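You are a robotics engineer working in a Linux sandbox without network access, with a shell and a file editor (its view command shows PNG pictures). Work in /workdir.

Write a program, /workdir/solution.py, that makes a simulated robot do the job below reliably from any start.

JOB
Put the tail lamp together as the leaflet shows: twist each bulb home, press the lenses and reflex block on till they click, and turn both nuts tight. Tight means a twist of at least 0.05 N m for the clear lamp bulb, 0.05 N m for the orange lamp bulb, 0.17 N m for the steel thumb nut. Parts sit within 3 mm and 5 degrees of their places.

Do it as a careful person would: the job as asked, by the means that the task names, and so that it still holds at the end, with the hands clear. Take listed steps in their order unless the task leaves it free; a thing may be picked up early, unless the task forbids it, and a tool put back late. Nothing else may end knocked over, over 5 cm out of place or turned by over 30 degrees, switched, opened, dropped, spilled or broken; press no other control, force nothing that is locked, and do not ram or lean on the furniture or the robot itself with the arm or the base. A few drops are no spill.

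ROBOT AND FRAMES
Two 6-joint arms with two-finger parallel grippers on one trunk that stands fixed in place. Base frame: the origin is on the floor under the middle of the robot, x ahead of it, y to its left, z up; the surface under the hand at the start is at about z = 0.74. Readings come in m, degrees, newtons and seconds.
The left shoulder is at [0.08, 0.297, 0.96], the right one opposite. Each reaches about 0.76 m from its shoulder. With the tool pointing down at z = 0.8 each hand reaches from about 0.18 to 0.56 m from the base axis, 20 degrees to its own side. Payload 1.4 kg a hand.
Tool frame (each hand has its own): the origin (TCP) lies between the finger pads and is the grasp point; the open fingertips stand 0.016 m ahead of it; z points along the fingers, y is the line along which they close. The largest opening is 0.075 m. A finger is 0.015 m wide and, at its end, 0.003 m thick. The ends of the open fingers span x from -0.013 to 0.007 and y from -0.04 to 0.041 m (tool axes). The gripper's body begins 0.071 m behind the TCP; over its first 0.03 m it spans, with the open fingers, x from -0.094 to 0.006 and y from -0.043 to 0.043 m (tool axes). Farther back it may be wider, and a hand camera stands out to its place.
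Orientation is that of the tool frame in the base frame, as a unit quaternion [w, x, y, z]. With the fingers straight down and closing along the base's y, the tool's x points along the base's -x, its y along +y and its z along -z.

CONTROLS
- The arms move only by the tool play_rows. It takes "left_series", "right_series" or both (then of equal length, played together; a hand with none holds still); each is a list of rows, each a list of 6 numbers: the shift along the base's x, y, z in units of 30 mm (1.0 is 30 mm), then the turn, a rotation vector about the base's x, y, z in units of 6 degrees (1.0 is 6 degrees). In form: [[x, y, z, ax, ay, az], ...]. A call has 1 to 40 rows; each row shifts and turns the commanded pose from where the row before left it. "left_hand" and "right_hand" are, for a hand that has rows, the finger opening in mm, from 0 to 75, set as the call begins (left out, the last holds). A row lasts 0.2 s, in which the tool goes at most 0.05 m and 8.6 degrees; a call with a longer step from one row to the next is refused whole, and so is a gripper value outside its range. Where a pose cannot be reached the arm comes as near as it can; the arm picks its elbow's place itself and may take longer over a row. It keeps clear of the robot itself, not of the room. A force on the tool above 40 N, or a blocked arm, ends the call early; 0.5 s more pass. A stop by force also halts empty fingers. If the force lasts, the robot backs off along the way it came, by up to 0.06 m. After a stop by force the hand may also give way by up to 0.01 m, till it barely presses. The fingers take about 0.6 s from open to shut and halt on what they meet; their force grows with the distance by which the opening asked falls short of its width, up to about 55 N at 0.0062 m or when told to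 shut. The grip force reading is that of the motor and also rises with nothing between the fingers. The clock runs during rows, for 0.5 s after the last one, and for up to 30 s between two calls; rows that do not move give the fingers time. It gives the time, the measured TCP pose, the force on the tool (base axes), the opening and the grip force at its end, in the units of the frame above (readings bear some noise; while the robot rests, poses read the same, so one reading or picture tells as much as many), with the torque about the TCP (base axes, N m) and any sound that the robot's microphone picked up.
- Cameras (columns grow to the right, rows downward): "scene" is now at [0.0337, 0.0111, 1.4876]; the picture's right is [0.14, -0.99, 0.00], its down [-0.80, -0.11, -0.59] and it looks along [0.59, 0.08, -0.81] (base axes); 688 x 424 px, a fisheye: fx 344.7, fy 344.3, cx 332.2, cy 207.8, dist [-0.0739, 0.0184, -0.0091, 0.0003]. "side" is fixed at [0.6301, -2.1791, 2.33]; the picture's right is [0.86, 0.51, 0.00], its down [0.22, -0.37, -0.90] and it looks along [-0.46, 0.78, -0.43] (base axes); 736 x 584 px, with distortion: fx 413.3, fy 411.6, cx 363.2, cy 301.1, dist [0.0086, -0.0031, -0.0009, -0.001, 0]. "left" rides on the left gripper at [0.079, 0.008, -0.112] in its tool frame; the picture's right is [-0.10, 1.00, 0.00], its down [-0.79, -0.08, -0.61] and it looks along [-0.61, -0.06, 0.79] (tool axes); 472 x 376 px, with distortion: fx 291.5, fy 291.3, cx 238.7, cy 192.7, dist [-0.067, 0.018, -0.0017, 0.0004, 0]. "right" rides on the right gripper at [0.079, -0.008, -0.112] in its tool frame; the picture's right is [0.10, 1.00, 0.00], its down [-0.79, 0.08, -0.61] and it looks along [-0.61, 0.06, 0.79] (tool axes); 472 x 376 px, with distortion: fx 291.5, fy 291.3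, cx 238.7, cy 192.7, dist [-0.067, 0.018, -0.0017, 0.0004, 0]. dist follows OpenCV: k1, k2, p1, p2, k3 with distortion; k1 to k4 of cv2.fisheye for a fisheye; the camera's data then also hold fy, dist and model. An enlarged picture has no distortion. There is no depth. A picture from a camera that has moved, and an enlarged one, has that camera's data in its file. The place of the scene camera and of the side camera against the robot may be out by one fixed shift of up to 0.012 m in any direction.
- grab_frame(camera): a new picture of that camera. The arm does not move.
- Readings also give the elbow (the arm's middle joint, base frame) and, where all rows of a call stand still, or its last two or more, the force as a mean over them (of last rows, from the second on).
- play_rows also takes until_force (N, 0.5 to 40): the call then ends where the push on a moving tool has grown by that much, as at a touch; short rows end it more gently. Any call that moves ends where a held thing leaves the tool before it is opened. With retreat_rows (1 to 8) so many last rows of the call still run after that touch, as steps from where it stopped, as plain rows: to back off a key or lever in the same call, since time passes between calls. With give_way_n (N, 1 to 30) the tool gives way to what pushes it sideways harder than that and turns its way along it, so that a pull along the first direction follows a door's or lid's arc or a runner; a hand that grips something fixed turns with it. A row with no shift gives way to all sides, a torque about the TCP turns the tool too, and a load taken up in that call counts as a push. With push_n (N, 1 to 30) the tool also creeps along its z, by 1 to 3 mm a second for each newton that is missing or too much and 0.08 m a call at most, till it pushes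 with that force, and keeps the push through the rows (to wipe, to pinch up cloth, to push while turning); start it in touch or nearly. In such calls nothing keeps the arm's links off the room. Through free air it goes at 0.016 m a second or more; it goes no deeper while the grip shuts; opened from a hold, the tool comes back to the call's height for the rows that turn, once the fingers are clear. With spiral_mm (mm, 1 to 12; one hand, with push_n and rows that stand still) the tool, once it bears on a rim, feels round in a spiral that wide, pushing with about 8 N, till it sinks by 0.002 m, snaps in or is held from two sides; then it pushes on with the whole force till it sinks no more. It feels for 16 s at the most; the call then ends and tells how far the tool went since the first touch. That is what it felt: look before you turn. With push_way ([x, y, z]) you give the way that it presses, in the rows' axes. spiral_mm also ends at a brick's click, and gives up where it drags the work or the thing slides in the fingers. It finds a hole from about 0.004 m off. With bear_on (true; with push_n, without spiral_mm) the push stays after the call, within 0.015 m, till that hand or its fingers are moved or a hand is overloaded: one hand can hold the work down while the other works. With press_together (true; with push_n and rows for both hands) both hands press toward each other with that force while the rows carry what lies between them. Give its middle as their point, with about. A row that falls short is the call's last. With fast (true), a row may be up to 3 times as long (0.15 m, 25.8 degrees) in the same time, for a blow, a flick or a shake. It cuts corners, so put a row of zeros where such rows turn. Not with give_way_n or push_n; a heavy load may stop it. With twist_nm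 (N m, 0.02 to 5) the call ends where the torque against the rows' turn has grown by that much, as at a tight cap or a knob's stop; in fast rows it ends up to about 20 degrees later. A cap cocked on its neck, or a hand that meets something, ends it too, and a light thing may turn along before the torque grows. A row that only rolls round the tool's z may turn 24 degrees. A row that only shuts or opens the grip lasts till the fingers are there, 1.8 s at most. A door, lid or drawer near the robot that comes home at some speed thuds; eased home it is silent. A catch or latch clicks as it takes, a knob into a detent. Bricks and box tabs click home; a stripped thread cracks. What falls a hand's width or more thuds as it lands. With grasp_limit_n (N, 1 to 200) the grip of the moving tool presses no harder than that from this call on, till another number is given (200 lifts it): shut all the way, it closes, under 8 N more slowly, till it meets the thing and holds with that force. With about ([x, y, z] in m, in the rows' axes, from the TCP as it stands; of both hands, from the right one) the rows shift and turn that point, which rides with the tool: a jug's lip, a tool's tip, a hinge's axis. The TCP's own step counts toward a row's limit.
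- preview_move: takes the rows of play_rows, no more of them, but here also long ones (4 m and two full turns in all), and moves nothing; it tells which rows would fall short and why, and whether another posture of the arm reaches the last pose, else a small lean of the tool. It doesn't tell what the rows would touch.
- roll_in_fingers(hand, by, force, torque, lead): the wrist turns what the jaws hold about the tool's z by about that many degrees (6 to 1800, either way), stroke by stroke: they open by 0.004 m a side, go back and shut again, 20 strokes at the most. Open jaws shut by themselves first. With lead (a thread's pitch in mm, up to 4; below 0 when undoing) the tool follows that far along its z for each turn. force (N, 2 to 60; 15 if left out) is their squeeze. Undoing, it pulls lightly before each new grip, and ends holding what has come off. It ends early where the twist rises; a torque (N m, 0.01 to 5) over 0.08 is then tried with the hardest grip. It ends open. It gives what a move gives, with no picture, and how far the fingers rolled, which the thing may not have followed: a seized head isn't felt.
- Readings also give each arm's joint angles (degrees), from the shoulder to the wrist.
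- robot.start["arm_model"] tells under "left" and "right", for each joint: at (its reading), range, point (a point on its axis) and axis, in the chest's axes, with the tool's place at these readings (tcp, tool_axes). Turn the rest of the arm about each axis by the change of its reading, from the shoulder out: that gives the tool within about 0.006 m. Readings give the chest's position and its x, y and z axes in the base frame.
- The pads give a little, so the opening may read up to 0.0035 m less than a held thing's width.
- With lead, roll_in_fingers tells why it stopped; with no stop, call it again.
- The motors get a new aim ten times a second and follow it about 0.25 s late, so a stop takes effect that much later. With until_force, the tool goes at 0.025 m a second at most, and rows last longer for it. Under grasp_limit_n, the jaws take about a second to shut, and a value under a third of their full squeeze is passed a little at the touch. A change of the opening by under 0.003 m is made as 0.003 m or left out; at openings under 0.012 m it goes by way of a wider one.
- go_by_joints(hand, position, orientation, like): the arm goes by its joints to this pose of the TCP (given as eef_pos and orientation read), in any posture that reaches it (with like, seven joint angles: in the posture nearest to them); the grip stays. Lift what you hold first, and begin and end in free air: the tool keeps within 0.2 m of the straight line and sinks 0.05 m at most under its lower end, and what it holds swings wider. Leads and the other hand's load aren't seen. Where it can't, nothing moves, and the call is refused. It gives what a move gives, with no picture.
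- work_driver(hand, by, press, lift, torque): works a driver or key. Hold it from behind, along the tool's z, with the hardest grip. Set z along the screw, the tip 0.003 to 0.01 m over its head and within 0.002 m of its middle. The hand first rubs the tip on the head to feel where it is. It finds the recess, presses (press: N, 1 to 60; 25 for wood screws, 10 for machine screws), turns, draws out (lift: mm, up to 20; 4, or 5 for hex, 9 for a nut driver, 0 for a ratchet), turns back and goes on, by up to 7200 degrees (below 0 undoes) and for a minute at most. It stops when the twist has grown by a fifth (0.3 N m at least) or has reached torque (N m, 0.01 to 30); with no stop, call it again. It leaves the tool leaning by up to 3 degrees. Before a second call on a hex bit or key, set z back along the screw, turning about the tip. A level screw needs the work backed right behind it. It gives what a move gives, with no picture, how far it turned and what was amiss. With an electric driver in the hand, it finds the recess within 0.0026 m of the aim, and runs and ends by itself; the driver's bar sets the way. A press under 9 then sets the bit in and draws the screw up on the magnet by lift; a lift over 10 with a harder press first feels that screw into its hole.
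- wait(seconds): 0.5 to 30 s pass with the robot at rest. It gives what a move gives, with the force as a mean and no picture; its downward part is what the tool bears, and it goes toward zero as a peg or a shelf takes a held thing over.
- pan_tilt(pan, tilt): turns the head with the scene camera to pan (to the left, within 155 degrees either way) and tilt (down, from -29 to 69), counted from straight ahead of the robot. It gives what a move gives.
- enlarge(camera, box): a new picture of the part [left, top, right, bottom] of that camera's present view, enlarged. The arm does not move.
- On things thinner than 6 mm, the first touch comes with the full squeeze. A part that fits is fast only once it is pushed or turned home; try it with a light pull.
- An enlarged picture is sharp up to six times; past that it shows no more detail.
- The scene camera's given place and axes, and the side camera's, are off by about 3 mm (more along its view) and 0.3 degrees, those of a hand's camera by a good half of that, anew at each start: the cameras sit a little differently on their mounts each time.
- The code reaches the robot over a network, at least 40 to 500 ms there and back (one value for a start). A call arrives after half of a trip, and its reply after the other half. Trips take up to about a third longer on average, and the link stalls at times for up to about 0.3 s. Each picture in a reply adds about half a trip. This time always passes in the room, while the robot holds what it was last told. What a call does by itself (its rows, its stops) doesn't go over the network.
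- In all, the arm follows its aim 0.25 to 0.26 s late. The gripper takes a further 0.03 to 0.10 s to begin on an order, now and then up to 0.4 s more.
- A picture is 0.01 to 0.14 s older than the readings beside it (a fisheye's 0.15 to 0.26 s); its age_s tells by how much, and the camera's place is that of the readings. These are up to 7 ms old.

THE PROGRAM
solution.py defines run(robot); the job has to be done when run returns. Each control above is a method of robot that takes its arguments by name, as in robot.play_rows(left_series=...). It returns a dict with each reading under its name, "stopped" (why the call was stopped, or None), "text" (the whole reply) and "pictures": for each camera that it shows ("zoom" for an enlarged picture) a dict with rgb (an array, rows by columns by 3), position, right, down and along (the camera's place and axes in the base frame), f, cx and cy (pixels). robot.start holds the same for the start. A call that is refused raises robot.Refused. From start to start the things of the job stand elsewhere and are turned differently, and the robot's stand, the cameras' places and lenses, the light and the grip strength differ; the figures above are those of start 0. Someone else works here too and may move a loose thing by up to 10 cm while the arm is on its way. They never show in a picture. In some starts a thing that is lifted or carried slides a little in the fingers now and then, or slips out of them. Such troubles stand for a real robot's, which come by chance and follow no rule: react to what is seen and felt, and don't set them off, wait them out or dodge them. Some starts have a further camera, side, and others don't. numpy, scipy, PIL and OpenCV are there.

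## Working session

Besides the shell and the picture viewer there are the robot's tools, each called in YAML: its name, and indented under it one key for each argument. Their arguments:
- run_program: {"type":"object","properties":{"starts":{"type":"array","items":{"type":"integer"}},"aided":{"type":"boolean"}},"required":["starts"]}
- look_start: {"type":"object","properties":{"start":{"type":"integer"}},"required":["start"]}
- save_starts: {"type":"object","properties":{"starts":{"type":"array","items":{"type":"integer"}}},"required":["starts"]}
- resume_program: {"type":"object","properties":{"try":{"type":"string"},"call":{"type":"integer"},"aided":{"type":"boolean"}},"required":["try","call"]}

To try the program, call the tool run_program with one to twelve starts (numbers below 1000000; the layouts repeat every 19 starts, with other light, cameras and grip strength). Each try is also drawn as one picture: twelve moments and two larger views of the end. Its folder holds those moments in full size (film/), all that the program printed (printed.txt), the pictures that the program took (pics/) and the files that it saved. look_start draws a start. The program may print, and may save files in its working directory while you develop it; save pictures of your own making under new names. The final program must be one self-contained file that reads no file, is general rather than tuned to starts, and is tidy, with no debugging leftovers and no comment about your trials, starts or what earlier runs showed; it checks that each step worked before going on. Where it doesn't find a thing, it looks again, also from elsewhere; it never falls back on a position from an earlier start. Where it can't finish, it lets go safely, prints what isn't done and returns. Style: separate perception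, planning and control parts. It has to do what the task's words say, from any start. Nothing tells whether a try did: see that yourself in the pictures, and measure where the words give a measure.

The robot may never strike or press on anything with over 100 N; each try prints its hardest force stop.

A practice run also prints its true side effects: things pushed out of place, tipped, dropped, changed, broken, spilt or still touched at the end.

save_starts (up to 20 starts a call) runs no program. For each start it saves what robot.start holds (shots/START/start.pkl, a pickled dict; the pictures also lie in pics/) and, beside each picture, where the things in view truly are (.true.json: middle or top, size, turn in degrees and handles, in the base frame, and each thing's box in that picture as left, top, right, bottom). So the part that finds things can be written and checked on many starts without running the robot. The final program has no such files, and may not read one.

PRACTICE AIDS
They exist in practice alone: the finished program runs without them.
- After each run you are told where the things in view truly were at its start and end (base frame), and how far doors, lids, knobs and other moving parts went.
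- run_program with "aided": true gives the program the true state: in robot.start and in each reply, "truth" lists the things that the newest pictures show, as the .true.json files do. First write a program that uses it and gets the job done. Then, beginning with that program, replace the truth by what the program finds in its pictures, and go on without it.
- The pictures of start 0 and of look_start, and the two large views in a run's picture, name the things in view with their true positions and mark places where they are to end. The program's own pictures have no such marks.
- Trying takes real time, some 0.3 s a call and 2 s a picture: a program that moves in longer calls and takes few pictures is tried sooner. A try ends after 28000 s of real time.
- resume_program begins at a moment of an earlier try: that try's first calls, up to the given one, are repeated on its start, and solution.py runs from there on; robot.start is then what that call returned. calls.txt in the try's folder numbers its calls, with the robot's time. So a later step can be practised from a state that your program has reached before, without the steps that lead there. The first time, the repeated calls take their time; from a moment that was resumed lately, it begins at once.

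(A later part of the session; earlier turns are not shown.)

```bash
cd /workdir && cat src/h_arm.py src/i_eyes.py
```

```text
# =============================================================================
# Control: the arms
# =============================================================================


class Mishap(Exception):
    """A step that went otherwise than planned."""


class Link:
    """The line to the robot: keeps the newest readings and what has been heard."""

    def __init__(self, robot):
        self.robot, self.readings, self.heard = robot, dict(robot.start), ""

    def call(self, name, **arguments):
        try:
            reply = getattr(self.robot, name)(**arguments)
        except self.robot.Refused as refusal:
            raise Mishap(f"{name} was refused: {refusal}") from refusal
        self.readings.update(reply)
        self.heard += str(reply.get("heard", ""))
        return reply


class Calibration:
    """Kalman filter for the way from an arm's readings to where its tool truly is.

    Its state: an offset for each joint, the sag of four joints under their load, the place of the
    arm's root, and a rest that holds only near the posture in which it was seen."""

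    REST = np.r_[[0.7 * MM] * 3, [0.2 * DEG] * 3]
    PLAY = 0.8 * MM
    MASSES = (1.2, 0.8, 0.4, 0.8)       # at the elbow, the two wrist joints and in the gripper

    def __init__(self, kinematics):
        self.kinematics = kinematics
        self.state = np.r_[np.zeros(6), np.array([0.05, 0.02, 0.35, 0.05]) * DEG, np.zeros(12)]
        self.covariance = np.diag(np.r_[np.array([0.7, 1.0, 1.0, 2.0, 2.0, 2.0]) * DEG,
                                        np.array([0.04, 0.05, 0.3, 0.3]) * DEG,
                                        [6 * MM] * 2, 3 * MM, [0.3 * DEG] * 3, self.REST] ** 2)
        self.seen_at = np.zeros(6)

    def loads(self, joints):
        tool, points, axes = self.kinematics.chain(joints)
        masses = zip(self.MASSES, (points[2], points[3], points[4], points[5] + 0.07 * tool[:3, 2]), (2, 3, 4, 6))
        moments = sum(mass * (place - points) * (np.arange(6) < count)[:, None] for mass, place, count in masses)
        return np.sum(axes * np.cross(moments, -9.8 * EZ), axis=1)[1:5]

    def offsets(self, joints):
        return self.state[:6] + np.r_[0, self.state[6:10] * self.loads(joints), 0]

    def nearness(self, joints):
        return np.exp(-np.linalg.norm(joints - self.seen_at) / (60 * DEG))

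    @property
    def root(self):
        return small_motion(self.state[10:16], self.kinematics.root)

    def true_pose(self, read):
        joints = self.kinematics.solve(read)[0]
        tool = self.root @ self.kinematics.forward(joints + self.offsets(joints))
        return small_motion(self.state[16:] * self.nearness(joints), tool[:3, 3]) @ tool

    def read_pose(self, tool):
        joints = self.kinematics.solve(inverse(self.root) @ tool)[0]
        rest = self.state[16:] * self.nearness(joints - self.offsets(joints))
        joints = self.kinematics.solve(inverse(self.root) @ small_motion(-rest, tool[:3, 3]) @ tool)[0]
        return self.kinematics.forward(joints - self.offsets(joints - self.offsets(joints)))

    def _sensitivity(self, joints):
        """Moves the filter's rest to this posture; gives the tool's shift and turn for a change of state."""
        keep = np.r_[np.ones(16), np.full(6, 0.97 * self.nearness(joints))]
        self.state = self.state * np.r_[np.ones(16), np.full(6, self.nearness(joints))]
        self.covariance = (self.covariance * np.outer(keep, keep)
                           + np.diag(np.r_[np.zeros(16), self.REST ** 2] * (1 - keep ** 2)))
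        self.seen_at = joints
        true = joints + self.offsets(joints)
        jacobian, root = self.kinematics.jacobian(true), np.eye(6)
        root[:3, 3:] = np.cross(np.eye(3), self.kinematics.forward(true)[:3, 3] - self.kinematics.root).T
        return np.hstack([jacobian, jacobian[:, 1:5] * self.loads(joints), root, np.eye(6)])

    def doubt(self, read):
        """Covariance of the true pose about the TCP, after a move."""
        self.covariance[16:19, 16:19] += np.eye(3) * self.PLAY ** 2
        sensitivity = self._sensitivity(self.kinematics.solve(read)[0])
        return sensitivity @ self.covariance @ sensitivity.T

    def learn(self, read, seen, information):
        """Takes in that the tool was seen at this pose."""
        for final in (False, True):
            sensitivity = self._sensitivity(self.kinematics.solve(read)[0])
            doubt = sensitivity @ self.covariance @ sensitivity.T
            gain = self.covariance @ sensitivity.T @ np.linalg.inv(doubt)
            self.state = self.state + gain @ np.concatenate(difference(seen, self.true_pose(read)))
            if final:
                left = np.linalg.inv(np.linalg.inv(doubt) + information)
                self.covariance = self.covariance - gain @ (doubt - left) @ gain.T


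class Arm:
    """One arm: what it reads, where it truly is, and its plain moves."""

    SLACK = np.array([0.25, 0.45, 0.05, 0.05, 0.15, 0.12]) * DEG     # by which friction makes the joints trail
    BACKLASH = np.array([0.15, 0, 0, 0, 0, 0]) * DEG
    STIFFNESS = np.array([80.0, 80, 80, 10, 10, 10])                 # N m a radian

    def __init__(self, link, side):
        self.link, self.side = link, side
        self.kinematics = Kinematics(side)
        self.mirror = self.kinematics.mirror
        self.calibration = Calibration(self.kinematics)
        self.command = self.measured                        # the pose last sent
        self.aim = self.kinematics.solve(self.command)[0]   # the joints that were meant by it
        self.squeezing = False
        self.held, self.grip = None, None                   # the thing in the fingers, and its pose in tool axes

    def reading(self, name):
        return self.link.readings[f"{self.side}_{name}"]

    @property
    def measured(self):
        w, x, y, z = self.reading("orientation")
        return pose(self.reading("eef_pos"), Rotation.from_quat([x, y, z, w]).as_matrix())

    @property
    def joints(self):
        """The joints by the motors' readings, less the gears' backlash."""
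        motors = self.kinematics.solve(self.measured)[0]
        return np.clip(self.aim, motors - self.BACKLASH, motors + self.BACKLASH)

    @property
    def read(self):
        return self.kinematics.forward(self.joints)

    @property
    def tool(self):
        return self.calibration.true_pose(self.read)

    @property
    def opening(self):
        return self.reading("opening")

    @property
    def lag(self):
        """By how much the hand stays behind its aim in a clockwise turn."""
        return difference(self.read, self.kinematics.forward(self.aim))[1][2]

    def solve(self, tools):
        """Joints and their room for true poses."""
        offsets = self.calibration.offsets(np.array([0, 45, 70, 45, 0, 0]) * DEG)
        return self.kinematics.solve(inverse(self.calibration.root) @ tools, offsets)

    def nearest_joints(self, tool):
        return self.kinematics.within_limits(self.solve(tool)[0], -5 * DEG)

    def forward(self, joints):
        return self.calibration.root @ self.kinematics.forward(joints)

    def screens(self):
        """The parts of the hand that its own camera sees."""
        tool = self.tool
        return [Thing("hand", FINGERS[side], tool @ pose(EY * side * self.opening / 2), 1.2 * MM)
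                for side in (-1, 1)] + [Thing("hand", PALM, tool, 2 * MM)]

    def drive(self, aims, opening=None, pause=1, **options):
        """Leads the joints through these readings, a row each. Tells whether a twist ended the move."""
        rows = []
        for aim in aims:
            aim = self.kinematics.within_limits(aim, 0.5 * DEG)
            command = self.kinematics.forward(aim + self.SLACK * np.clip((aim - self.aim) / (0.02 * DEG), -1, 1))
            shift, angle = difference(command, self.command)
            count = int(max(np.linalg.norm(shift) / 0.049, np.linalg.norm(angle) / (8.5 * DEG))) + 1
            rows += [(np.r_[shift / 0.03, angle / (6 * DEG)] / count).tolist()] * count
            self.command, self.aim = command, aim
        rows += [[0.0] * 6] * pause
        if opening is not None:
            options[f"{self.side}_hand"] = float(np.clip(opening, 0, WIDEST) / MM)
        for first in range(0, len(rows), 40):
            before = self.opening
            reply = self.link.call("play_rows", **{f"{self.side}_series": rows[first:first + 40]}, **options)
            trouble = reply["stopped"] or ("a pose is out of reach" if "out of reach" in reply["text"] else "")
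            if self.held and ("left the tool" in trouble or self.opening < min(before / 2, 8 * MM)):
                trouble, self.held = f"the {self.held.kind} slipped out of the fingers", None
            if trouble:
                self.command, self.aim = self.measured, self.kinematics.solve(self.measured)[0]
                if "torque grew" in trouble:
                    return True
                raise Mishap(trouble)
        return False

    def follow(self, tools, trim=False, **options):
        """Leads the tool through true poses; with trim, the joints' present miss is made up for."""
        miss = self.aim - self.joints if trim else 0
        return self.drive([self.kinematics.solve(self.calibration.read_pose(tool))[0] + miss for tool in tools],
                          **options)

    def creep(self, goal, stride=6 * MM):
        """A short, straight and exact move."""
        self.follow(straight(self.tool, goal, stride), trim=True)

    def rise(self, height):
        self.follow(straight(self.tool, shifted(self.tool, EZ * height), 10 * MM), pause=0)

    def set_fingers(self, opening, force=200):
        self.squeezing = opening == 0
        self.drive([], opening, pause=2, grasp_limit_n=force)

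    def push(self, joints, spot, forces, **options):
        """With the joints stopped at these angles, exerts these forces, a row each, with a spot of the tool."""
        jacobian = self.kinematics.jacobian(joints)
        jacobian = jacobian[:3] + np.cross(jacobian[3:].T, self.tool[:3, :3] @ spot).T
        self.drive(joints + forces @ jacobian / self.STIFFNESS, **options)

    def press(self, force):
        """Bears down with a force on what the tool touches."""
        joints = self.joints
        aim = joints - force * self.kinematics.jacobian(joints)[2] / self.STIFFNESS
        self.drive(np.linspace(self.aim, aim, 5)[1:], pause=3)
# =============================================================================
# Control: looking
# =============================================================================


def camera_frame(picture):
    left, _, right = np.linalg.svd(np.stack([picture["right"], picture["down"], picture["along"]], axis=1))
    return pose(picture["position"], left @ right)


class Camera:
    """Takes pictures without distortion."""

    def __init__(self, link, name):
        picture = link.readings["pictures"][name]
        self.link, self.name, self.frame = link, name, camera_frame(picture)
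        self.size = np.array(picture["rgb"].shape[1::-1])
        self.focal, self.centre = picture["f"], np.array([picture["cx"], picture["cy"]])
        self.fisheye, self.bulge = picture.get("model") == "fisheye", picture.get("dist", [0.0])[0]

    def view(self, frame, point=None, width=None):
        """The whole picture, or a part of it, so many pixels wide, around a point."""
        corner, size = np.zeros(2), self.size
        if point is not None:
            local = carry(inverse(frame), point)
            slope = np.hypot(*local[:2]) / local[2]
            slope = np.arctan(slope) if self.fisheye else slope
            pixel = self.centre + self.focal * slope * (1 + self.bulge * slope ** 2) * unit(local[:2])
            size = np.minimum(width * (np.ones(2) if self.fisheye else self.size / self.size[0]), self.size)
            corner = np.clip(pixel - size / 2, 0, self.size - size)
        box = np.r_[corner, corner + size].astype(int).tolist()
        return View(self.link.call("enlarge", camera=self.name, box=box)["pictures"]["zoom"], frame)


class Overseer:
    """Keeps track of the things on the table with the scene camera. The arms have to be out of its way."""

    RANGE = np.array([(0.12, -0.85), (1.0, 0.75)])
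    COARSE = (300, [(0.52, 0.3), (0.52, -0.3)])
    FINE = (190, [(0.74, 0.54), (0.7, 0.17), (0.7, -0.17), (0.74, -0.54),
                  (0.38, 0.46), (0.38, 0.14), (0.38, -0.14), (0.38, -0.46)])
    GAZES = ((0, 60), (25, 50), (-25, 50))

    def __init__(self, link, bench):
        self.link, self.bench, self.camera = link, bench, Camera(link, "scene")
        self.gazes = 0

    def view(self, point, width):
        return self.camera.view(self.camera.frame, point, width)

    def _views(self, width, spots):
        return [self.view((x, y, TABLE), width) for x, y in spots]

    def _finder(self, views):
        chart, bench = Chart(views, *self.RANGE), self.bench
        if bench.table is None:
            bench.table = chart.table_outline()
            if bench.table is None:
                raise Mishap("the table is not to be seen")
            bench.leaflet = chart.leaflet_outline(bench.table)
        return Finder(chart, bench.table, bench.leaflet, bench.things)

    def look_anew(self):
        """Turns the head another way, finds out how high the camera truly is, and takes stock."""
        pan, tilt = self.GAZES[self.gazes % len(self.GAZES)]
        self.gazes += 1
        self.link.call("pan_tilt", pan=pan, tilt=tilt)
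        self.link.call("wait", seconds=0.5)
        self.camera.frame = camera_frame(self.link.call("grab_frame", camera="scene")["pictures"]["scene"])
        views = self._views(*self.FINE)
        finder = self._finder(views)
        if not self.bench.things:
            self._search(finder)
        if self.bench.things:
            eye = Leeway(self.bench.things, finder.chart.eye, spread(10 * MM, 0.3 * DEG))
            slides = [sliding(group, 4 * MM, 1 * DEG) for group in self.bench.groups]
            align(finder.chart, self.bench.things, [], [eye, *slides])
            self.camera.frame = inverse(eye.motion) @ self.camera.frame
            for slide in slides:
                slide.apply()
        for view in views:
            view.frame = self.camera.frame
        self._verify(self._finder(views))
        self._search(self._finder(views))

    def take_stock(self):
        """Makes sure of the known things' places, and looks for those that are missing."""
        if not self.bench.missing() and not self._doubtful(self._finder(self._views(*self.COARSE))):
            return
        finder = self._finder(self._views(*self.FINE))
        self._verify(finder)
        self._search(finder)

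    def _doubtful(self, finder):
        doubtful = [group[0] for group in self.bench.groups if finder.confirm(group) < SURE]
        for thing in self.bench.things:
            thing.doubt = thing.doubt if thing in doubtful else 1 * MM
        return doubtful

    def _verify(self, finder):
        for thing in self._doubtful(finder):
            if thing is self.bench.plate:
                self._follow_lamp(finder)
            elif thing.kind != "rack":
                self.bench.forget(thing)
        finder.known = list(self.bench.things)

    def _follow_lamp(self, finder):
        finder.known = self.bench.loose
        plate = finder.find("plate", "grey")[0]
        moved = [thing.at(plate.frame @ inverse(self.bench.plate.frame) @ thing.frame) for thing in self.bench.lamp]
        if finder.confirm(moved) > SURE:
            for thing, there in zip(self.bench.lamp, moved):
                thing.frame = there.frame

    def _search(self, finder):
        bench = self.bench
        for kind, colour in bench.missing():
            seats = bench.free_holes() if kind == "bulb" else []
            thing, score = finder.find(kind, colour, [bench.place_of(seat) for seat in seats])
            if score > SURE:
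                bench.things.append(thing)
                finder.known.append(thing)


class HandEye:
    """Finds out with a hand's camera where the hand is among the things, and how it holds a part."""

    def __init__(self, link, bench, arm):
        self.bench, self.arm, self.camera = bench, arm, Camera(link, arm.side)
        self.mount = inverse(arm.read) @ self.camera.frame

    def view(self, point=None, width=None):
        return self.camera.view(self.arm.tool @ self.mount, point, width)

    def learn_mount(self):
        """Corrects the camera's place on the hand by the wide open fingers; tells whether they showed well."""
        view, tool = self.view(), self.arm.tool
        fingers = Thing("hand", OPEN_FINGERS, tool)
        leeway = Leeway([fingers], view.eye, spread(2 * MM, 0.2 * DEG))
        support = align(view, [fingers], [], [leeway]).support()
        if support > 0.7:
            self.mount = inverse(tool) @ inverse(leeway.motion) @ view.frame
        return support > 0.85

    def _fit(self, view, focus, freedom, doubt):
        arm = self.arm
        groups = sorted((group for group in self.bench.groups
                         if arm.held not in group and (focus in group or any(map(view.may_show, group)))),
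                        key=lambda group: focus not in group)
        things = [thing for group in groups for thing in group]
        leeways = [sliding(group, group[0].doubt, 1.5 * group[0].doubt / group[0].shape.radius) for group in groups]
        if freedom is not None:
            leeways.insert(0, Leeway([focus], focus.position, freedom))
        leeways.insert(0, Leeway(things, arm.tool[:3, 3], doubt))
        screens = arm.screens() + ([replace(arm.held, frame=arm.tool @ arm.grip, swell=2 * MM)] if arm.held else [])
        return align(view, things, screens, leeways, searches=2), leeways

    def locate(self, focus, freedom=None):
        """Brings the hand's pose and the things' places into agreement with a picture.

        The focus has to show; freedom is a covariance by which it may lie otherwise than its group."""
        arm, view, tries = self.arm, self.view(), []
        doubt = arm.calibration.doubt(arm.read)
        for scale, shift in ((2, 1.2), (6, 3), (1, 0.3), (16, 7)):
            tries.append(self._fit(view, focus, freedom, scale * doubt + spread(shift * MM, 0.1 * shift * DEG)))
            if min(tries[-1][0].support(), tries[-1][0].support([focus]) + 0.1) > 0.75:
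                break
        fit, (eye, *leeways) = max(tries, key=lambda found: found[0].support() + 0.3 * found[0].support([focus]))
        if min(fit.support(), fit.support([focus])) < 0.45:
            raise Mishap(f"the {focus.kind} does not show where it should be")
        information = np.linalg.inv(np.linalg.inv(fit.information / 6 + np.eye(6)) + spread(0.3 * MM, 0.2 * DEG))
        arm.calibration.learn(arm.read, inverse(eye.motion) @ arm.tool, information)
        for leeway in reversed(leeways):
            leeway.apply()

    def inspect(self):
        """Measures how the held part sits in the fingers."""
        arm, tool = self.arm, self.arm.tool
        part = arm.held.at(tool @ arm.grip)
        view, tries = self.view(part.middle, 80 + 5 * part.shape.radius / MM), []
        play = 2.0 if SYMMETRY[part.kind] > 4 else 0.5
        for scale in (1, 3):
            leeway = Leeway([part], carry(tool, PAD), spread(np.array([2, 0.7, 2]) * scale * MM,
                                                             np.array([play, 4, play]) * scale * DEG, tool[:3, :3]))
            tries.append((align(view, [part], arm.screens(), [leeway]).support() - 0.03 * scale, leeway))
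            if tries[-1][0] > 0.72:
                break
        support, leeway = max(tries, key=lambda found: found[0])
        if support < 0.45:
            raise Mishap(f"the {part.kind} does not sit in the fingers as it should")
        arm.grip = inverse(tool) @ leeway.motion @ part.frame
```

```bash
cd /workdir && cat src/j_skills.py src/k_job.py; cat dev/z_debug.py exp/f1.py dev/sum.sh dev/ed.py
```

```text
# =============================================================================
# Control: what one hand does, guided by its camera
# =============================================================================

GRIP_FORCE = {"reflector": 45, "bulb": 45, "lens": 45, "block": 45, "nut": 200, "rim": 200}
TIGHT_LAG = {"bulb": 1.7 * DEG, "nut": 2.8 * DEG}       # the wrist gives by a degree for 0.125 N m
THREAD_PITCH = 1 * MM
# Where to try a part that catches on a mouth: along the camera's line of sight, and across it.
FEELING = np.array([(0, 0), (0, 0), (1.4, 0), (-1.4, 0), (2.8, 0), (-2.8, 0), (0, 1.3), (0, -1.3)]) * MM


class Hand:
    """An arm with its camera. Each skill checks its outcome and raises a Mishap if that is amiss."""

    def __init__(self, link, bench, side):
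        self.link, self.bench = link, bench
        self.arm = Arm(link, side)
        self.eye = HandEye(link, bench, self.arm)
        self.parked = False

    def travel(self, goal, opening=None):
        path = plan_path(self.bench, self.arm, goal, max(opening or 0, self.arm.opening))
        if path is None:
            raise Mishap(f"the {self.arm.side} hand has no free way")
        self.parked = False
        self.arm.follow(path, opening=opening)

    def outstretched(self, bearing, reach, height, lean=0.0, aside=0.0):
        """A pose of the tool at some bearing and reach from the arm's root."""
        place = self.arm.kinematics.root * [1, 1, 0] + turn(EZ * bearing) @ [reach, 0, height]
        return leaning(place, bearing + aside, lean)

    def park(self):
        """Takes the arm out of the way of the other one and of the scene camera."""
        if not self.parked:
            self.travel(self.outstretched(88 * DEG * self.arm.mirror, 0.26, 0.98))
            self.parked = True

    def calibrate(self):
        """Learns where the camera and the tool truly are, from a few looks at the plate."""
        plate, mounted = self.bench.plate, False
        way = plate.position - self.arm.kinematics.root
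        for reach, height, lean, aside in ((0.42, 0.93, 15, 0), (0.47, 0.89, 25, 25), (0.44, 0.88, 15, -25)):
            self.travel(self.outstretched(np.arctan2(way[1], way[0]), reach, height, lean * DEG, aside * DEG), WIDEST)
            mounted = mounted or self.eye.learn_mount()
            self.eye.locate(plate)

    def close_in(self, focus, local, heights, tolerance, spot=PAD):
        """Comes down by these heights over a pose in the focus' frame till a spot of the tool is right above it."""
        arm = self.arm
        for height in heights:
            goal, tool = shifted(focus.frame @ local, EZ * height), arm.tool
            miss = carry(goal, spot) - carry(tool, spot)
            aligned = np.linalg.norm(difference(goal, tool)[1]) < 0.8 * DEG
            if aligned and np.linalg.norm(miss[:2]) < tolerance and abs(miss[2]) < 1.5 * MM + height / 20:
                return
            arm.creep(shifted(tool, miss) if aligned else goal)
            self.eye.locate(focus)

    def pick(self, hop):
        arm, thing = self.arm, hop.thing
        self.travel(shifted(thing.frame @ hop.take, EZ * 50 * MM), hop.opening)
        self.eye.locate(thing)
        self.close_in(thing, hop.take, np.array([28, 26, 24]) * MM, 2 * MM)
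        self.close_in(thing, hop.take, np.array([1, 0, 0]) * MM, 1.2 * MM)
        arm.set_fingers(0, GRIP_FORCE[thing.kind])
        if abs(arm.opening + 1 * MM - hop.grasp.width) > 3 * MM:
            arm.set_fingers(hop.opening)
            raise Mishap(f"the fingers missed the {thing.kind}")
        grip = inverse(arm.tool) @ thing.frame
        arm.held, arm.grip = thing, shifted(grip, -EY * carry(grip @ hop.take, PAD)[1])
        arm.rise(25 * MM)
        self.eye.inspect()

    def let_go(self, opening, frame):
        """Leaves the held part, which is then taken to lie at a frame."""
        arm, thing = self.arm, self.arm.held
        thing.frame, thing.doubt, arm.held = frame, 3 * MM, None
        arm.set_fingers(opening)
        arm.rise(40 * MM)

    def put_down(self, places):
        arm = self.arm
        frame, opening = self._plan_leave(places)
        goal = frame @ inverse(arm.grip)
        self.travel(shifted(goal, EZ * 25 * MM))
        arm.creep(shifted(goal, -EZ * 1.5 * MM))
        self.let_go(opening, frame)

    def _plan_leave(self, places):
        plan = plan_leave(self.bench, self.arm, places)
        if plan is None:
            raise Mishap(f"the {self.arm.held.kind} cannot be brought to its place with this grip")
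        return plan

    def insert(self, seat):
        """Brings the held part down into a seat and leaves it there."""
        arm, thing, base, levels = self.arm, self.arm.held, self.bench.first(seat.base), seat.levels
        frame, opening = self._plan_leave([self.bench.place_of(seat)])
        local = shifted(inverse(base.frame) @ frame, -EZ * levels.release)
        self.travel(shifted(base.frame @ local @ inverse(arm.grip), EZ * (levels.mouths[0] + 22 * MM)))
        self.eye.locate(base)
        self.eye.inspect()
        self.link.heard = ""
        for mouth in levels.mouths:
            self._pass_mouth(base, local, mouth, max(mouth - 8 * MM, levels.release - 3 * MM))
        for _ in range(3):
            height = self._foot_height()
            if height < levels.release + 1.5 * MM:
                break
            arm.creep(shifted(arm.tool, EZ * (levels.release - 1.5 * MM - height)), 4 * MM)
            self.eye.locate(base)
        else:
            raise Mishap(f"the {thing.kind} sticks on its way down")
        self.let_go(opening, shifted(base.frame @ local, EZ * levels.rest))

    def _foot_height(self):
        return (self.arm.tool @ self.arm.grip)[2, 3] - TABLE

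    def _pass_mouth(self, base, local, mouth, depth):
        """Lines the held part up just above a mouth and lowers it, anew till it goes in."""
        arm = self.arm
        sight = unit(arm.tool[:3, :3] @ self.eye.mount[:3, 2] * [1, 1, 0])
        for along, across in FEELING:
            aim = shifted(local, (along * sight + across * np.cross(EZ, sight)) @ base.frame[:3, :3])
            aim = aim @ inverse(arm.grip)
            self.close_in(base, aim, mouth + np.array([5, 3.5, 2.5, 2, 1.5]) * MM, 0.6 * MM, arm.grip[:3, 3])
            miss = (base.frame @ aim @ arm.grip - arm.tool @ arm.grip)[:3, 3]
            arm.creep(shifted(arm.tool, miss + EZ * depth), 4 * MM)
            self.eye.locate(base)
            self.eye.inspect()
            if self._foot_height() < mouth - 2.2 * MM:
                return
            arm.rise(10 * MM)
            self.eye.locate(base)
        raise Mishap(f"the {arm.held.kind} does not go into its seat")

    def withdraw(self):
        """Gets clear of the work after a mishap, and puts down what is held."""
        arm = self.arm
        if not arm.held and arm.squeezing:
            arm.set_fingers(arm.opening + 6 * MM)
        if arm.tool[2, 3] < TABLE + 0.1:
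            arm.rise(40 * MM)
        if arm.held:
            self.put_down(free_places(self.bench, Terrain(self.bench, [arm.held]), arm.held))

    def check_seated(self, seat, height):
        """Makes sure that the part in a seat stands straight at about this height."""
        thing, plate = seat.thing, self.bench.plate
        local = inverse(plate.frame) @ thing.frame
        try:
            self.eye.locate(thing, spread(np.array([0.7, 0.7, 3]) * MM, np.array([2, 2, 0.5]) * DEG))
            seen = inverse(plate.frame) @ thing.frame
        finally:
            thing.frame = plate.frame @ local
        if abs(seen[2, 3] - height) > 2.5 * MM or angle_between(seen[:3, 2], EZ) > 8 * DEG:
            raise Mishap(f"the {seat.name} does not sit as it should")

    def press(self, thing, tool):
        """Presses on a part ever harder; tells whether it clicked."""
        arm, plate = self.arm, self.bench.plate
        local = inverse(plate.frame) @ tool
        self.travel(shifted(tool, EZ * 25 * MM), 0.0)
        self.eye.locate(plate)
        self.close_in(plate, local, np.array([6, 4]) * MM, 2 * MM, FINGERTIP)
        arm.creep(shifted(plate.frame @ local, -EZ * 3 * MM), 4 * MM)
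        for force in (12, 20, 27, 33):
            if not self.clicked:
                arm.press(force)
        arm.press(0)
        arm.rise(30 * MM)
        return self.clicked

    @property
    def clicked(self):
        return "snap" in self.link.heard or "click" in self.link.heard

    def twist(self, seat, stroke, most):
        """Turns a seated part clockwise, stroke by stroke, till it is tight."""
        arm, thing, plate, total = self.arm, seat.thing, self.bench.plate, 0.0

        def arc(start, end, lift=0.0):
            bearings = np.linspace(start, end, int(abs(end - start) / (7.5 * DEG)) + 2)[1:]
            return [shifted(twisting_tool(thing, bearing, stroke.lean), EZ * lift) for bearing in bearings]

        self.travel(arc(stroke.start, stroke.start, 40 * MM)[0], stroke.opening)
        self.eye.locate(plate)
        self.close_in(plate, inverse(plate.frame) @ arc(stroke.start, stroke.start)[0], [22 * MM, 20 * MM], 1.5 * MM)
        tight = False
        while not tight and total < most:
            if total:
                arm.follow(arc(stroke.end, stroke.start, 2 * MM))
                self.eye.locate(plate)
            self.close_in(plate, inverse(plate.frame) @ arc(stroke.start, stroke.start)[0], [1 * MM] * 2, 2 * MM)
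            arm.creep(arc(stroke.start, stroke.start)[0])
            arm.set_fingers(0, GRIP_FORCE[thing.kind])
            if arm.opening < 15 * MM:
                raise Mishap(f"the fingers missed the {seat.name}")
            tight, angle = self._stroke(arc, stroke, TIGHT_LAG[thing.kind])
            arm.set_fingers(stroke.opening)
            total += max(angle, 5 * DEG)
            room = thing.position[2] - TABLE - seat.levels.home
            thing.frame = shifted(thing.frame, -EZ * (room if tight else min(room, THREAD_PITCH * angle / 2 / np.pi)))
        arm.rise(35 * MM)
        if not tight:
            raise Mishap(f"the {seat.name} does not get tight")

    def _stroke(self, arc, stroke, tight_lag):
        """Turns the gripped part freely, and by small steps where it resists. Tells if it is tight, and the angle."""
        arm, bearing, small_steps = self.arm, stroke.start, 0
        while bearing > stroke.end + 1e-6:
            if small_steps:
                goal = max(bearing - 2.5 * DEG, stroke.end)
                arm.follow(arc(bearing, goal, -1 * MM), pause=2)
                bearing, small_steps = goal, small_steps - 1
            elif arm.follow(arc(bearing, stroke.end, -1 * MM), twist_nm=0.12):
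                bearing, small_steps = bearing + wrap(heading(arm.tool) + np.pi - bearing), 8
            else:
                bearing = stroke.end
            if arm.lag > tight_lag:
                return True, stroke.start - bearing
        return False, stroke.start - bearing
# =============================================================================
# The job
# =============================================================================

PATIENCE = 8        # mishaps in a row, with no part made fast in between, before giving up
# For parts that are twisted: the opening between strokes, the stroke wanted, and the most that they may need.
TWISTS = {"bulb": (34 * MM, 110 * DEG, 300 * DEG), "nut": (30 * MM, 200 * DEG, 4000 * DEG)}


class Fitter:
    """Works through the leaflet's steps."""

    def __init__(self, robot):
        self.link, self.bench = Link(robot), Bench()
        self.overseer = Overseer(self.link, self.bench)
        self.hands = [Hand(self.link, self.bench, side) for side in SIDES]
        self.arms = [hand.arm for hand in self.hands]
        self.uncalibrated, self.troubled = list(self.hands), []
        self.shunned = []       # poses of the tool in which something went amiss

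    def undone(self):
        return [seat for seat in self.bench.seats if not seat.fast]

    def work(self):
        mishaps = 0
        while self.undone() and mishaps < PATIENCE:
            before = len(self.undone())
            try:
                self.advance()
            except Mishap as mishap:
                print(f"Mishap: {mishap}.")
                mishaps += 1
                self.troubled = [hand for hand in self.hands if not hand.parked]
            mishaps *= len(self.undone()) >= before
        self.park()

    def advance(self):
        """Does the next thing that there is to do."""
        step = next(step for step in self.bench.steps if self.undone()[0] in step)
        filled = [seat for seat in step if seat.thing and not seat.fast]
        if self.troubled:
            self.troubled.pop().withdraw()
        elif not self.bench.plate:
            self.park()
            self.overseer.look_anew()
            if not self.bench.plate:
                raise Mishap("the back plate is not to be seen")
        elif self.uncalibrated:
            self.hand_of(self.uncalibrated[-1].arm).calibrate()
            self.uncalibrated.pop()
        elif filled:
            self.fasten(filled[0])
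        else:
            self.fetch([seat for seat in step if not seat.thing])

    def park(self):
        for hand in self.hands:
            hand.park()

    def hand_of(self, arm):
        """The hand of an arm, with the other one out of its way."""
        hand, other = sorted(self.hands, key=lambda hand: hand.arm is not arm)
        other.park()
        return hand

    def fetch(self, seats):
        """Brings a part one hop nearer to one of these seats."""
        self.park()
        self.overseer.take_stock()
        hop = plan_hop(self.bench, self.arms, seats, self.shunned)
        if hop is None:
            self.overseer.look_anew()
            raise Mishap(f"no part for the {seats[0].name} is in sight and in reach")
        hand = self.hand_of(hop.arm)
        self.shunned += [hop.thing.frame @ hop.take, hop.place @ hop.leave]
        hand.pick(hop)
        if hop.seat is None:
            hand.put_down([hop.place])
        else:
            hand.insert(hop.seat)
        if hop.seat in seats:
            hop.seat.thing = hop.thing
            hand.check_seated(hop.seat, hop.seat.levels.rest)
        del self.shunned[-2:]

    def fasten(self, seat):
        if seat.kind in TWISTS:
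            self.twist_home(seat)
        elif seat.kind in ("lens", "block"):
            self.press_home(seat)
        seat.fast = True

    def twist_home(self, seat):
        opening, wanted, most = TWISTS[seat.kind]
        stroke = plan_stroke(self.bench, self.arms, seat.thing, opening, wanted)
        if stroke is None:
            raise Mishap(f"there is no room to turn the {seat.name}")
        hand = self.hand_of(stroke.arm)
        hand.twist(seat, stroke, most)
        hand.check_seated(seat, seat.levels.home)

    def press_home(self, seat):
        thing = seat.thing
        plan = plan_press(self.bench, self.arms, thing, carry(thing.frame, EZ * thing.shape.corners[:, 2].max()))
        if plan is None:
            raise Mishap(f"there is no room to press the {seat.name}")
        if not self.hand_of(plan[0]).press(thing, plan[1]):
            raise Mishap(f"the {seat.name} does not click")
        thing.frame = shifted(thing.frame, EZ * (seat.levels.home - seat.levels.rest))



def run(robot):
    fitter = Fitter(robot)
    fitter.work()
    undone = ", ".join(seat.name for seat in fitter.undone())
    print(f"Not done: {undone}." if undone else "The tail lamp is put together.")
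import os, sys, time, pickle, types, traceback, glob, re
np.set_printoptions(precision=1,suppress=True,linewidth=220); cv2.setNumThreads(1)
LOG=open('log.txt','w'); G=types.SimpleNamespace(n=0,clock=0,truth=[],depth=0,t0=time.time(),fitter=None,last=None)
def log(*a): print('%4d %5.0f'%(G.n,G.clock),' '*G.depth,*a,file=LOG,flush=True)
_shapes={('S',k):v for k,v in SHAPES.items()}; _shapes.update({('F',k):v for k,v in FINGERS.items()}); _shapes.update({('O',0):OPEN_FINGERS,('P',0):PALM})
_mod=types.ModuleType('sol'); sys.modules['sol']=_mod
for _k,_v in list(globals().items()):
    if isinstance(_v,type) and _v.__module__==Thing.__module__ and _v is not Thing: _v.__module__='sol'; setattr(_mod,_k,_v)
Thing.__module__='sol'; _mod.Thing=Thing
class _P(pickle.Pickler):
    def persistent_id(s,o):
        if isinstance(o,Shape): return next(k for k,v in _shapes.items() if v is o)
        if o is G.robot: return ('R',0)
class _U(pickle.Unpickler):
    def persistent_load(s,k): return G.robot if k[0]=='R' else _shapes[k]
def wrapm(cls,name,before=None,after=None):
    f=getattr(cls,name)
    def g(self,*a,**k):
        if before: before(self,*a,**k); G.depth+=1
        try: r=f(self,*a,**k)
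        except Mishap as e:
            if after: after(self,e,*a,**k)
            raise
        finally:
            if before: G.depth-=1
        if after: after(self,r,*a,**k)
        return r
    setattr(cls,name,g)
def _called(self,r,name,**k):
    G.n+=1
    if isinstance(r,Exception): log('REFUSED',r); return
    G.clock=r.get('clock',G.clock)
    if r.get('truth') and name in('enlarge','grab_frame'): G.truth=r['truth']['things'] if isinstance(r['truth'],dict) else r['truth']
    if r.get('stopped') or r.get('heard') or 'out of reach' in r['text']: log('!!',(r.get('stopped') or '')[:70],r.get('heard',''),[l for l in r['text'].split('\n') if 'out of reach' in l])
wrapm(Link,'call',None,_called)
def truth(thing,pos=None):
    if not G.truth: return ''
    pos=thing.middle if pos is None else pos; c=[x for x in G.truth if x['name'].endswith(thing.kind)]; pl=[x for x in G.truth if x['name'].endswith('plate')]
    if not c: return ''
    x=min(c,key=lambda x:np.linalg.norm(np.array(x['centre'])-pos))
    if np.linalg.norm(np.array(x['centre'])-pos)>.05: return 'T far'
    if pl and thing.kind!='plate':
        P=G.fitter.bench.plate.frame; y=pl[0]['yaw']*DEG; y=heading(P)+wrap(y-heading(P),np.pi)
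        return 'T%s tilt %s est%s'%(carry(inverse(pose([*pl[0]['centre'][:2],TABLE],turn(EZ*y))),x['centre'])*1e3,x['tilt'],carry(inverse(P),pos)*1e3)
    return 'T%s yaw %s'%(np.array(x['centre'])*1e3,x['yaw'])
_align=align; FITS=[]
def align(view,things,screens,leeways,searches=1):
    f=_align(view,things,screens,leeways,searches); FITS.append((f,leeways)); return f
def _dump(tag,o):
    os.makedirs('st',exist_ok=True); _P(open('st/%04d_%s.pkl'%(G.n,tag),'wb')).dump(o)
def _slim():
    r=G.fitter.link.readings
    for k in('pictures','truth','arm_model'): r.pop(k,None)
    return G.fitter
_view=Camera.view
def _v(self,frame,point=None,width=None):
    v=_view(self,frame,point,width); G.last=v; return v
Camera.view=_v
def _loc0(self,*a,**k): FITS.clear(); G.tool=self.arm.tool; G.grip=self.arm.grip; _dump('eye',(_slim(),self,a,k))
def _loc(self,r,focus,*a,**k):
    f,L=max(FITS,key=lambda x:x[0].support()+.3*x[0].support([focus])); A=self.arm; d,w=difference(A.tool,G.tool); B=turn(-EZ*A.joints[0])
    log('locate',A.side[0],focus.kind,'x%d sup %.2f/%.2f n%d'%(len(FITS),f.support(),f.support([focus]),f.sought([focus])),B@d*1e3,B@w/DEG,'slide',(L[1].root@L[1].state)[[0,1,2,5]]/[MM,MM,MM,DEG],truth(focus) if a or k else '','FAIL' if r else '')
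    print(G.n,A.side[0],f.support(),f.sought(),*A.aim,*A.joints,*A.tool[:3,3],*turn_vector(A.tool[:3,:3]),A.held is not None,file=CAL,flush=True)
wrapm(HandEye,'locate',_loc0,_loc); CAL=open('cal.txt','w')
def _ins(self,r,*a,**k):
    A=self.arm; d,w=difference(A.grip,G.grip); m=A.held.shape.middle
    log('inspect',A.held.kind,'x%d sup %.2f'%(len(FITS),max(f.support() for f,_ in FITS)),(carry(A.grip,m)-carry(G.grip,m))*1e3,w/DEG,'op %.1f'%(A.opening*1e3),truth(A.held,carry(A.tool@A.grip,m)),'FAIL' if r else '')
wrapm(HandEye,'inspect',_loc0,_ins)
wrapm(HandEye,'learn_mount',None,lambda s,r:log('mount',s.mount[:3,3]*1e3,'%.2f'%FITS[-1][0].support()))
def _lean(T): return round(float(np.arctan2(-T[2,0],-T[2,2])/DEG))
wrapm(Hand,'pick',lambda s,h:log('PICK',s.arm.side,h.thing.colour,h.thing.kind,h.thing.middle*1e3,'lean',_lean(h.thing.frame@h.take),'>',_lean(h.place@h.leave),h.seat.name if h.seat else h.place[:2,3]*1e3,'cost %.1f'%h.cost,'q',s.arm.solve(h.thing.frame@h.take)[0]/DEG))
for _n in('insert','put_down','press','twist','calibrate','check_seated','seat_rim','drag','_pass_mouth'):
    if hasattr(Hand,_n): wrapm(Hand,_n,lambda s,*a,_n=_n,**k:log(_n.upper(),s.arm.side,*[x.name for x in a if isinstance(x,Seat)],*['lean %.0f %.0f..%.0f'%(x.lean/DEG,x.start/DEG,x.end/DEG) for x in a if isinstance(x,Stroke)]))
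def _ci(s,r,focus,local,heights,tol,spot=PAD,**k):
    A=s.arm; g=focus.frame@local; log('close_in ->',turn(-EZ*A.joints[0])@(carry(A.tool,spot)-carry(g,spot))*1e3,difference(A.tool,g)[1]/DEG)
wrapm(Hand,'close_in',None,_ci)
wrapm(Hand,'_stroke',None,lambda s,r,*a:log('stroke',r if isinstance(r,Exception) else (r[0],round(r[1]/DEG)),'lag %.1f op %.1f'%(s.arm.lag/DEG,s.arm.opening*1e3),s.arm.reading('wrist_torque')))
wrapm(Arm,'press',None,lambda s,r,f:log('press',f,s.reading('ft_force')))
for _n in('take_stock','look_anew'): wrapm(Overseer,_n,lambda s:(setattr(G,'n0',G.n),_dump('scene',_slim())),lambda s,r,_n=_n:log(_n,'calls',G.n-G.n0,'missing',s.bench.missing(),'head',s.camera.frame[:3,3]*1e3,'real %.0f cpu %.0f'%(time.time()-G.t0,time.process_time())))
wrapm(Bench,'forget',lambda s,t:log('FORGET',t.colour,t.kind,t.middle*1e3))
class _Stop(Exception): pass
def _adv(s):
    _dump('state',_slim())
    if s.bench.plate and not s.uncalibrated:
        for x in s.bench.seats:
            if x.kind in CONFIG.get('skip',()) or x.name in CONFIG.get('skip',()): x.fast=True
    if not s.undone() or s.undone()[0].kind==CONFIG.get('stop') or time.time()-G.t0>CONFIG.get('real',4000) or os.path.exists('/workdir/STOP'): raise _Stop
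def _adv1(s,r):
    if isinstance(r,Exception):
        log('MISHAP',r); G.mis=getattr(G,'mis',0)+1
        if G.mis>=CONFIG.get('mishaps',99): raise _Stop
wrapm(Fitter,'advance',_adv,_adv1)
def run(robot):
    G.robot=robot
    if robot.start.get('clock',1)>0:
        d,n=CONFIG['resume']; G.n=n; G.fitter=_U(open('/workdir/runs/%s/st/%04d_state.pkl'%(d,n),'rb')).load()
    else: G.fitter=Fitter(robot)
    try: G.fitter.work()
    except _Stop: pass
    except Exception: log(traceback.format_exc()); print('CRASH')
    log('END undone',[x.name for x in G.fitter.undone()],'real %.0f cpu %.0f'%(time.time()-G.t0,time.process_time()))
def _pm(self,base,local,mouth,depth):
    arm=self.arm
    if arm.held.kind=='lens' and mouth>.03: return
    B=turn(-EZ*arm.joints[0])
    def err(): return B@((arm.tool@arm.grip-base.frame@local)[:3,3]-EZ*mouth)*1e3
    for N in (1.5,3.):
      for r,a in [(0,0)]+[(r,a) for r in (1.2,2.4) for a in range(4)]:
        off=B.T@[r*np.cos(a*np.pi/2),r*np.sin(a*np.pi/2),0]*MM
        aim=shifted(local,off@base.frame[:3,:3])@inverse(arm.grip); p0=base.frame
        self.close_in(base,aim,mouth+np.array([5,3.5,2.5,2])*MM,.7*MM,arm.grip[:3,3]); e0=err()
        miss=(base.frame@aim@arm.grip-arm.tool@arm.grip)[:3,3]
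        arm.creep(shifted(arm.tool,miss+EZ*(mouth-1*MM)),2*MM); q=arm.aim
        arm.push(q,arm.grip[:3,3],np.outer([.33,.67,1],-EZ*N)); self.eye.locate(base); e1=err(); e2=''
        if e1[2]>-2.2:
            t=np.arange(1,33); l=.75*np.minimum(t/26,(32-t)/4).clip(0,1)
            arm.push(q,arm.grip[:3,3],N*np.stack([l*np.cos(t*np.pi/4),l*np.sin(t*np.pi/4),-np.ones(32)],1)); self.eye.locate(base); e2=err()
        arm.follow(straight(arm.tool,shifted(arm.tool,EZ*(.008-err()[2]*MM)),.005)); self.eye.locate(base); g=arm.grip; self.eye.inspect()
        log('TRIAL',N,r,a,e0,e1,e2,'slip %.1f'%(np.linalg.norm(difference(g,arm.grip)[1])/DEG))
    raise _Stop
Hand._pass_mouth=_pm
#!/bin/bash
# usage: sum.sh NNN : short summary of runs
for d in /workdir/runs/$1*; do echo "== $(basename $d)"; python - $d <<'P'
import sys,re
out=[];cur=None
for l in open(sys.argv[1]+'/log.txt'):
    w=l.split()
    if len(w)<3 or not w[0].isdigit(): out.append('\n'+l.rstrip()); continue
    k=w[2]
    if k=='PICK': m=re.search(r'lean (\S+) > (\S+) (\S+)',l); out.append(' |%s %s%s %s>%s%s'%(w[0],w[3][0].upper(),w[5][:3],m[1],m[2],'t' if m[3][0]=='[' else 'k' if 'rack' in m[3] else ''))
    elif k=='_PASS_MOUTH': out.append(' m')
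    elif k=='inspect' and l[11:15]=='    ': out.append('.')
    elif k=='TWIST': out.append(' tw')
    elif k=='DRAG': out.append(' |%s drag'%w[0])
    elif k=='stroke': out.append('T' if 'True' in l else '~')
    elif k=='press' and w[3]!='0': out.append('p')
    elif k=='!!' and 'torque' not in l: out.append('(%s %s)'%(w[0] if 'snap' not in l else '',' '.join(w[3:]).replace('[]','').split(';')[0][:40].strip()))
    elif k=='MISHAP': out.append(' **%s %s**'%(w[0],' '.join(w[3:])[:60]))
    elif k=='FORGET': out.append(' F:%s'%w[4][:3])
    elif k in('take_stock','look_anew') and 'missing []' not in l: out.append(' miss'+','.join(re.findall(r"\('(\w+)'",l)))
    elif k=='END': out.append('\nEND %s t=%s undone %d %s'%(w[0],w[1],l.count("'")//2,l[l.rindex('real'):].strip()))
    elif k=='Traceback': out.append('\nTraceback')
s=''.join(out); s=re.sub(r'~{4,}',lambda m:'~%d'%len(m[0]),s); print(s.replace('( snap)','!'))
P
done
import glob
def sub(f,a,b,n=1):
    f=glob.glob('/workdir/src/%s*'%f)[0] if len(f)==1 else f
    s=open(f).read(); assert a in s,(f,a); open(f,'w').write(s.replace(a,b,n))
def span(f,a,b,new):
    f=glob.glob('/workdir/src/%s*'%f)[0] if len(f)==1 else f
    s=open(f).read(); i=s.index(a); j=s.index(b,i+1) if b else len(s); open(f,'w').write(s[:i]+new+s[j:])
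```

```bash
cd /workdir && grep -n "spiral\|push_n\|roll_in\|give_way" exp/*.py old -r | cut -c1-220 | head -20; cat dev/replay.py dev/dbg.py dev/lg; ls runs | tail -12; ls runs/025_start19 runs/025_start19/film
```

```text
exp/e12.py:17:        for i in range(2): a.play([],pause=15,push_n=28,push_way=[0,0,-1]); a.command=a.read; rep('push_n'); log(x.link.readings['right_mean force'])
exp/e6.py:14:        a.play([],pause=5,push_n=push,spiral_mm=sp,push_way=[0,0,-1]); a.command=a.read; x.show(a,'spiral',G); txt(x)
exec(open('/workdir/dev/lib.py').read())
import types
_shapes={('S',k):v for k,v in SHAPES.items()}; _shapes.update({('F',k):v for k,v in FINGERS.items()}); _shapes.update({('O',0):OPEN_FINGERS,('P',0):PALM})
class _U(pickle.Unpickler):
    def persistent_load(s,k): return None if k[0]=='R' else _shapes[k]
    def find_class(s,m,n): return globals()[n] if m=='sol' else super().find_class(m,n)
def rdir(r): return glob.glob('/workdir/runs/%s'%r.replace(':','_start'))[0]
def state(r,n,tag='eye'): return _U(open('%s/st/%04d_%s.pkl'%(rdir(r),n,tag),'rb')).load()
def picture(r,n):
    f=index(r)[n]; p=json.load(open(f)); p['rgb']=cv2.imread(f[:-4]+'png')[...,::-1]; return p
@functools.cache
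def index(r):
    ns=[int(l.split()[0]) for l in open(rdir(r)+'/calls.txt') if l.split()[-1]=='enlarge']; fs=sorted(glob.glob(rdir(r)+'/pics/*_zoom.json'),key=lambda f:int(os.path.basename(f).split('_')[0]))
    return dict(zip(ns[::-1],fs[::-1]))
def eye_at(r,n):
    """fitter, eye, args of the picture taken in call n"""
    f,e,a,k=state(r,n-1); p=picture(r,n); e.camera.view=lambda frame,*a,**k: View(p,frame); return f,e,a,k
def show(f,e,k=1.5):
    A=e.arm; v=e.view(); held=[A.held.at(A.tool@A.grip)] if A.held else []
    im=overlay(v,[t for t in f.bench.things if t is not A.held],A.screens()+held,k)
    return overlay(v,held,A.screens(),k,(0,0,255),im) if held else im
def kind_of(r,n):
    return next(l.split()[2] for l in open(rdir(r)+'/log.txt') if l[:4].strip()==str(n) and l.split()[2] in('locate','inspect'))
if __name__=='__main__':
    ims=[]; r=sys.argv[1]; ns=[a for a in sys.argv[2:] if a.isdigit() or ':' in a]
    for n in ns:
        if ':' in n: r=n; continue
        n=int(n); f,e,a,k=eye_at(r,n)
        try: getattr(e,kind_of(r,n))(*a,**k)
        except Mishap as m: print(n,m)
        sc=1.1 if len(ns)>2 else 1.5
        im=cv2.resize(np.ascontiguousarray(e.view().rgb[...,::-1]),None,fx=sc,fy=sc) if 'raw' in sys.argv else show(f,e,sc); cv2.putText(im,str(n),(5,20),0,.6,(0,255,255),1); ims.append(im)
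    cv2.imwrite('/workdir/view/a.png',grid(ims,min(3,len(ims))))
import sys,glob
# usage: dbg.py "stop='lens',mishaps=1" : debug build
src='\n\n\n'.join(open(f).read().strip('\n') for f in sorted(glob.glob('/workdir/src/*.py'))+['/workdir/dev/z_debug.py']+sys.argv[2:])+'\nCONFIG=dict(%s)\n'%sys.argv[1]+"CONFIG.update(CONFIG.get('per',{}).get(int(os.getcwd().split('start')[-1].split('_')[0]),{}))\n"
compile(src,'s','exec'); open('/workdir/solution.py','w').write(src)
#!/bin/bash
# usage: lg run:start from to [grep]
awk -v a=$2 -v b=$3 '$1>=a && $1<=b' /workdir/runs/${1/:/_start}/log.txt | grep -E "${4:-.}" | sed -E 's/^ *([0-9]+) +[0-9]+/\1/; s/ +/ /g; s/\[ /[/g; s/ \]/]/g' | cut -c1-${W:-170}
022_start56
023_start27
024_start20
024_start21
025_start19
025_start20
025_start21
025_start23
026_start19
026_start20
026_start21
026_start24
runs/025_start19:
cal.txt
calls.txt
film
film.png
log.txt
pics
printed.txt
solution.py
st

runs/025_start19/film:
00_0s.png
01_47s.png
02_78s.png
03_130s.png
04_165s.png
05_228s.png
06_297s.png
07_420s.png
08_521s.png
09_726s.png
10_857s.png
11_960s.png
```

View /workdir/start0/pics/000_scene.png

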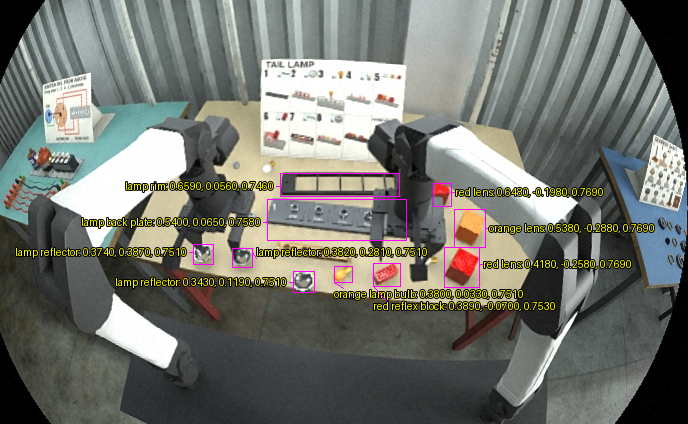

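```bash
cd /workdir && dev/lg 025:19 700 730; dev/lg 025:20 670 680; python dev/replay.py 025:19 724 025:20 678 818 025:21 820 901 025:19 620
```

```text
700 CHECK_SEATED right TAIL lens
701 locate r lens x1 sup 0.92/0.94 n134 [0.3 0.4 0.4] [0. -0.1 0.1] slide [0.7 0.1 0.2 -0.4] T[79.6 -0.3 42.] tilt 0 est[79.7 0.5 41.9] 
701 PRESS right
703 locate r plate x1 sup 0.90/0.93 n253 [-0.3 -0.4 -0.6] [0. -0.1 0.] slide [0.4 -0.5 0. 0.1] 
705 locate r plate x1 sup 0.90/0.92 n293 [0.1 0.4 0.4] [-0. -0.1 0.1] slide [-0. 0. 0. -0.1] 
705 close_in -> [-0.4 -0.3 5.5] [0.4 -0.2 -0.4]
707 press 12 [-1.4, -0.8, 11.7]
708 !! snap []
708 press 20 [0.1, 1.0, 20.0]
709 press 0 [-3.1, -0.8, 0.8]
713 take_stock calls 2 missing [] head [36.4 0.5 1477.5] real 949 cpu 58
713 PICK right clear lens [529.4 -162.8 768.9] lean 45 > 45 BACK lens cost 5.4 q [21.2 34.4 113.6 -7. -22.7 25.4]
715 locate r lens x1 sup 0.94/0.98 n111 [0.5 -0.3 0.] [0.4 0. 0.3] slide [0.1 -0.1 0. 0.6] 
717 locate r lens x1 sup 0.92/0.94 n137 [-0.2 0.4 -0.4] [-0.2 -0.1 -0.1] slide [0.5 0.2 0. 0.1] 
717 close_in -> [-0.8 0.4 27.] [0.2 -0.1 -0.8]
719 locate r lens x1 sup 0.85/0.88 n166 [0.5 0.4 0.] [-0.1 0.2 0.1] slide [-0.2 -0. 0. -0.8] 
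719 close_in -> [0.8 0.6 0.2] [0.3 0. 0.]
722 inspect lens x1 sup 0.91 [0.1 0.1 0.] [-0.2 -0.4 0.2] op 57.5 T[237.7 17.1 50.] tilt 0 est[237.4 19.3 49.9] 
722 INSERT right BACK lens
724 locate r plate x4 sup 0.98/0.00 n0 [0. 0. 0.] [0. 0. 0.] slide [0.3 0.1 0. 0.1] FAIL
724 MISHAP the plate does not show where it should be
724 END undone ['STOP lens', 'TURN lens', 'BACK lens', 'reflex block', 'lamp rim', 'left nut', 'right nut'] real 969 cpu 59
671 locate r lens x1 sup 0.97/0.96 n155 [-0.2 -0.1 -0.] [-0. 0.2 -0.] slide [-0.1 0. 0. 0.1] 
673 locate r lens x1 sup 0.96/0.95 n158 [0. -0.2 -0.4] [-0. 0.1 -0.] slide [-0. -0. 0. -0.1] 
673 close_in -> [1.8 -0. 3.7] [-0.1 -0.4 0.1]
676 inspect lens x1 sup 0.83 [0. 0.1 -0.5] [0.1 1.3 -0.2] op 57.0 T[401.3 -43.2 53.] tilt 1 est[400.6 -45. 53.4] 
676 INSERT right BACK lens
678 locate r plate x4 sup 0.98/0.00 n0 [0. 0. 0.] [0. 0. 0.] slide [-0.1 0.2 0. -0.] FAIL
678 MISHAP the plate does not show where it should be
678 PUT_DOWN right
724 the plate does not show where it should be
678 the plate does not show where it should be
818 the plate does not show where it should be
820 the plate does not show where it should be
901 the plate does not show where it should be
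```

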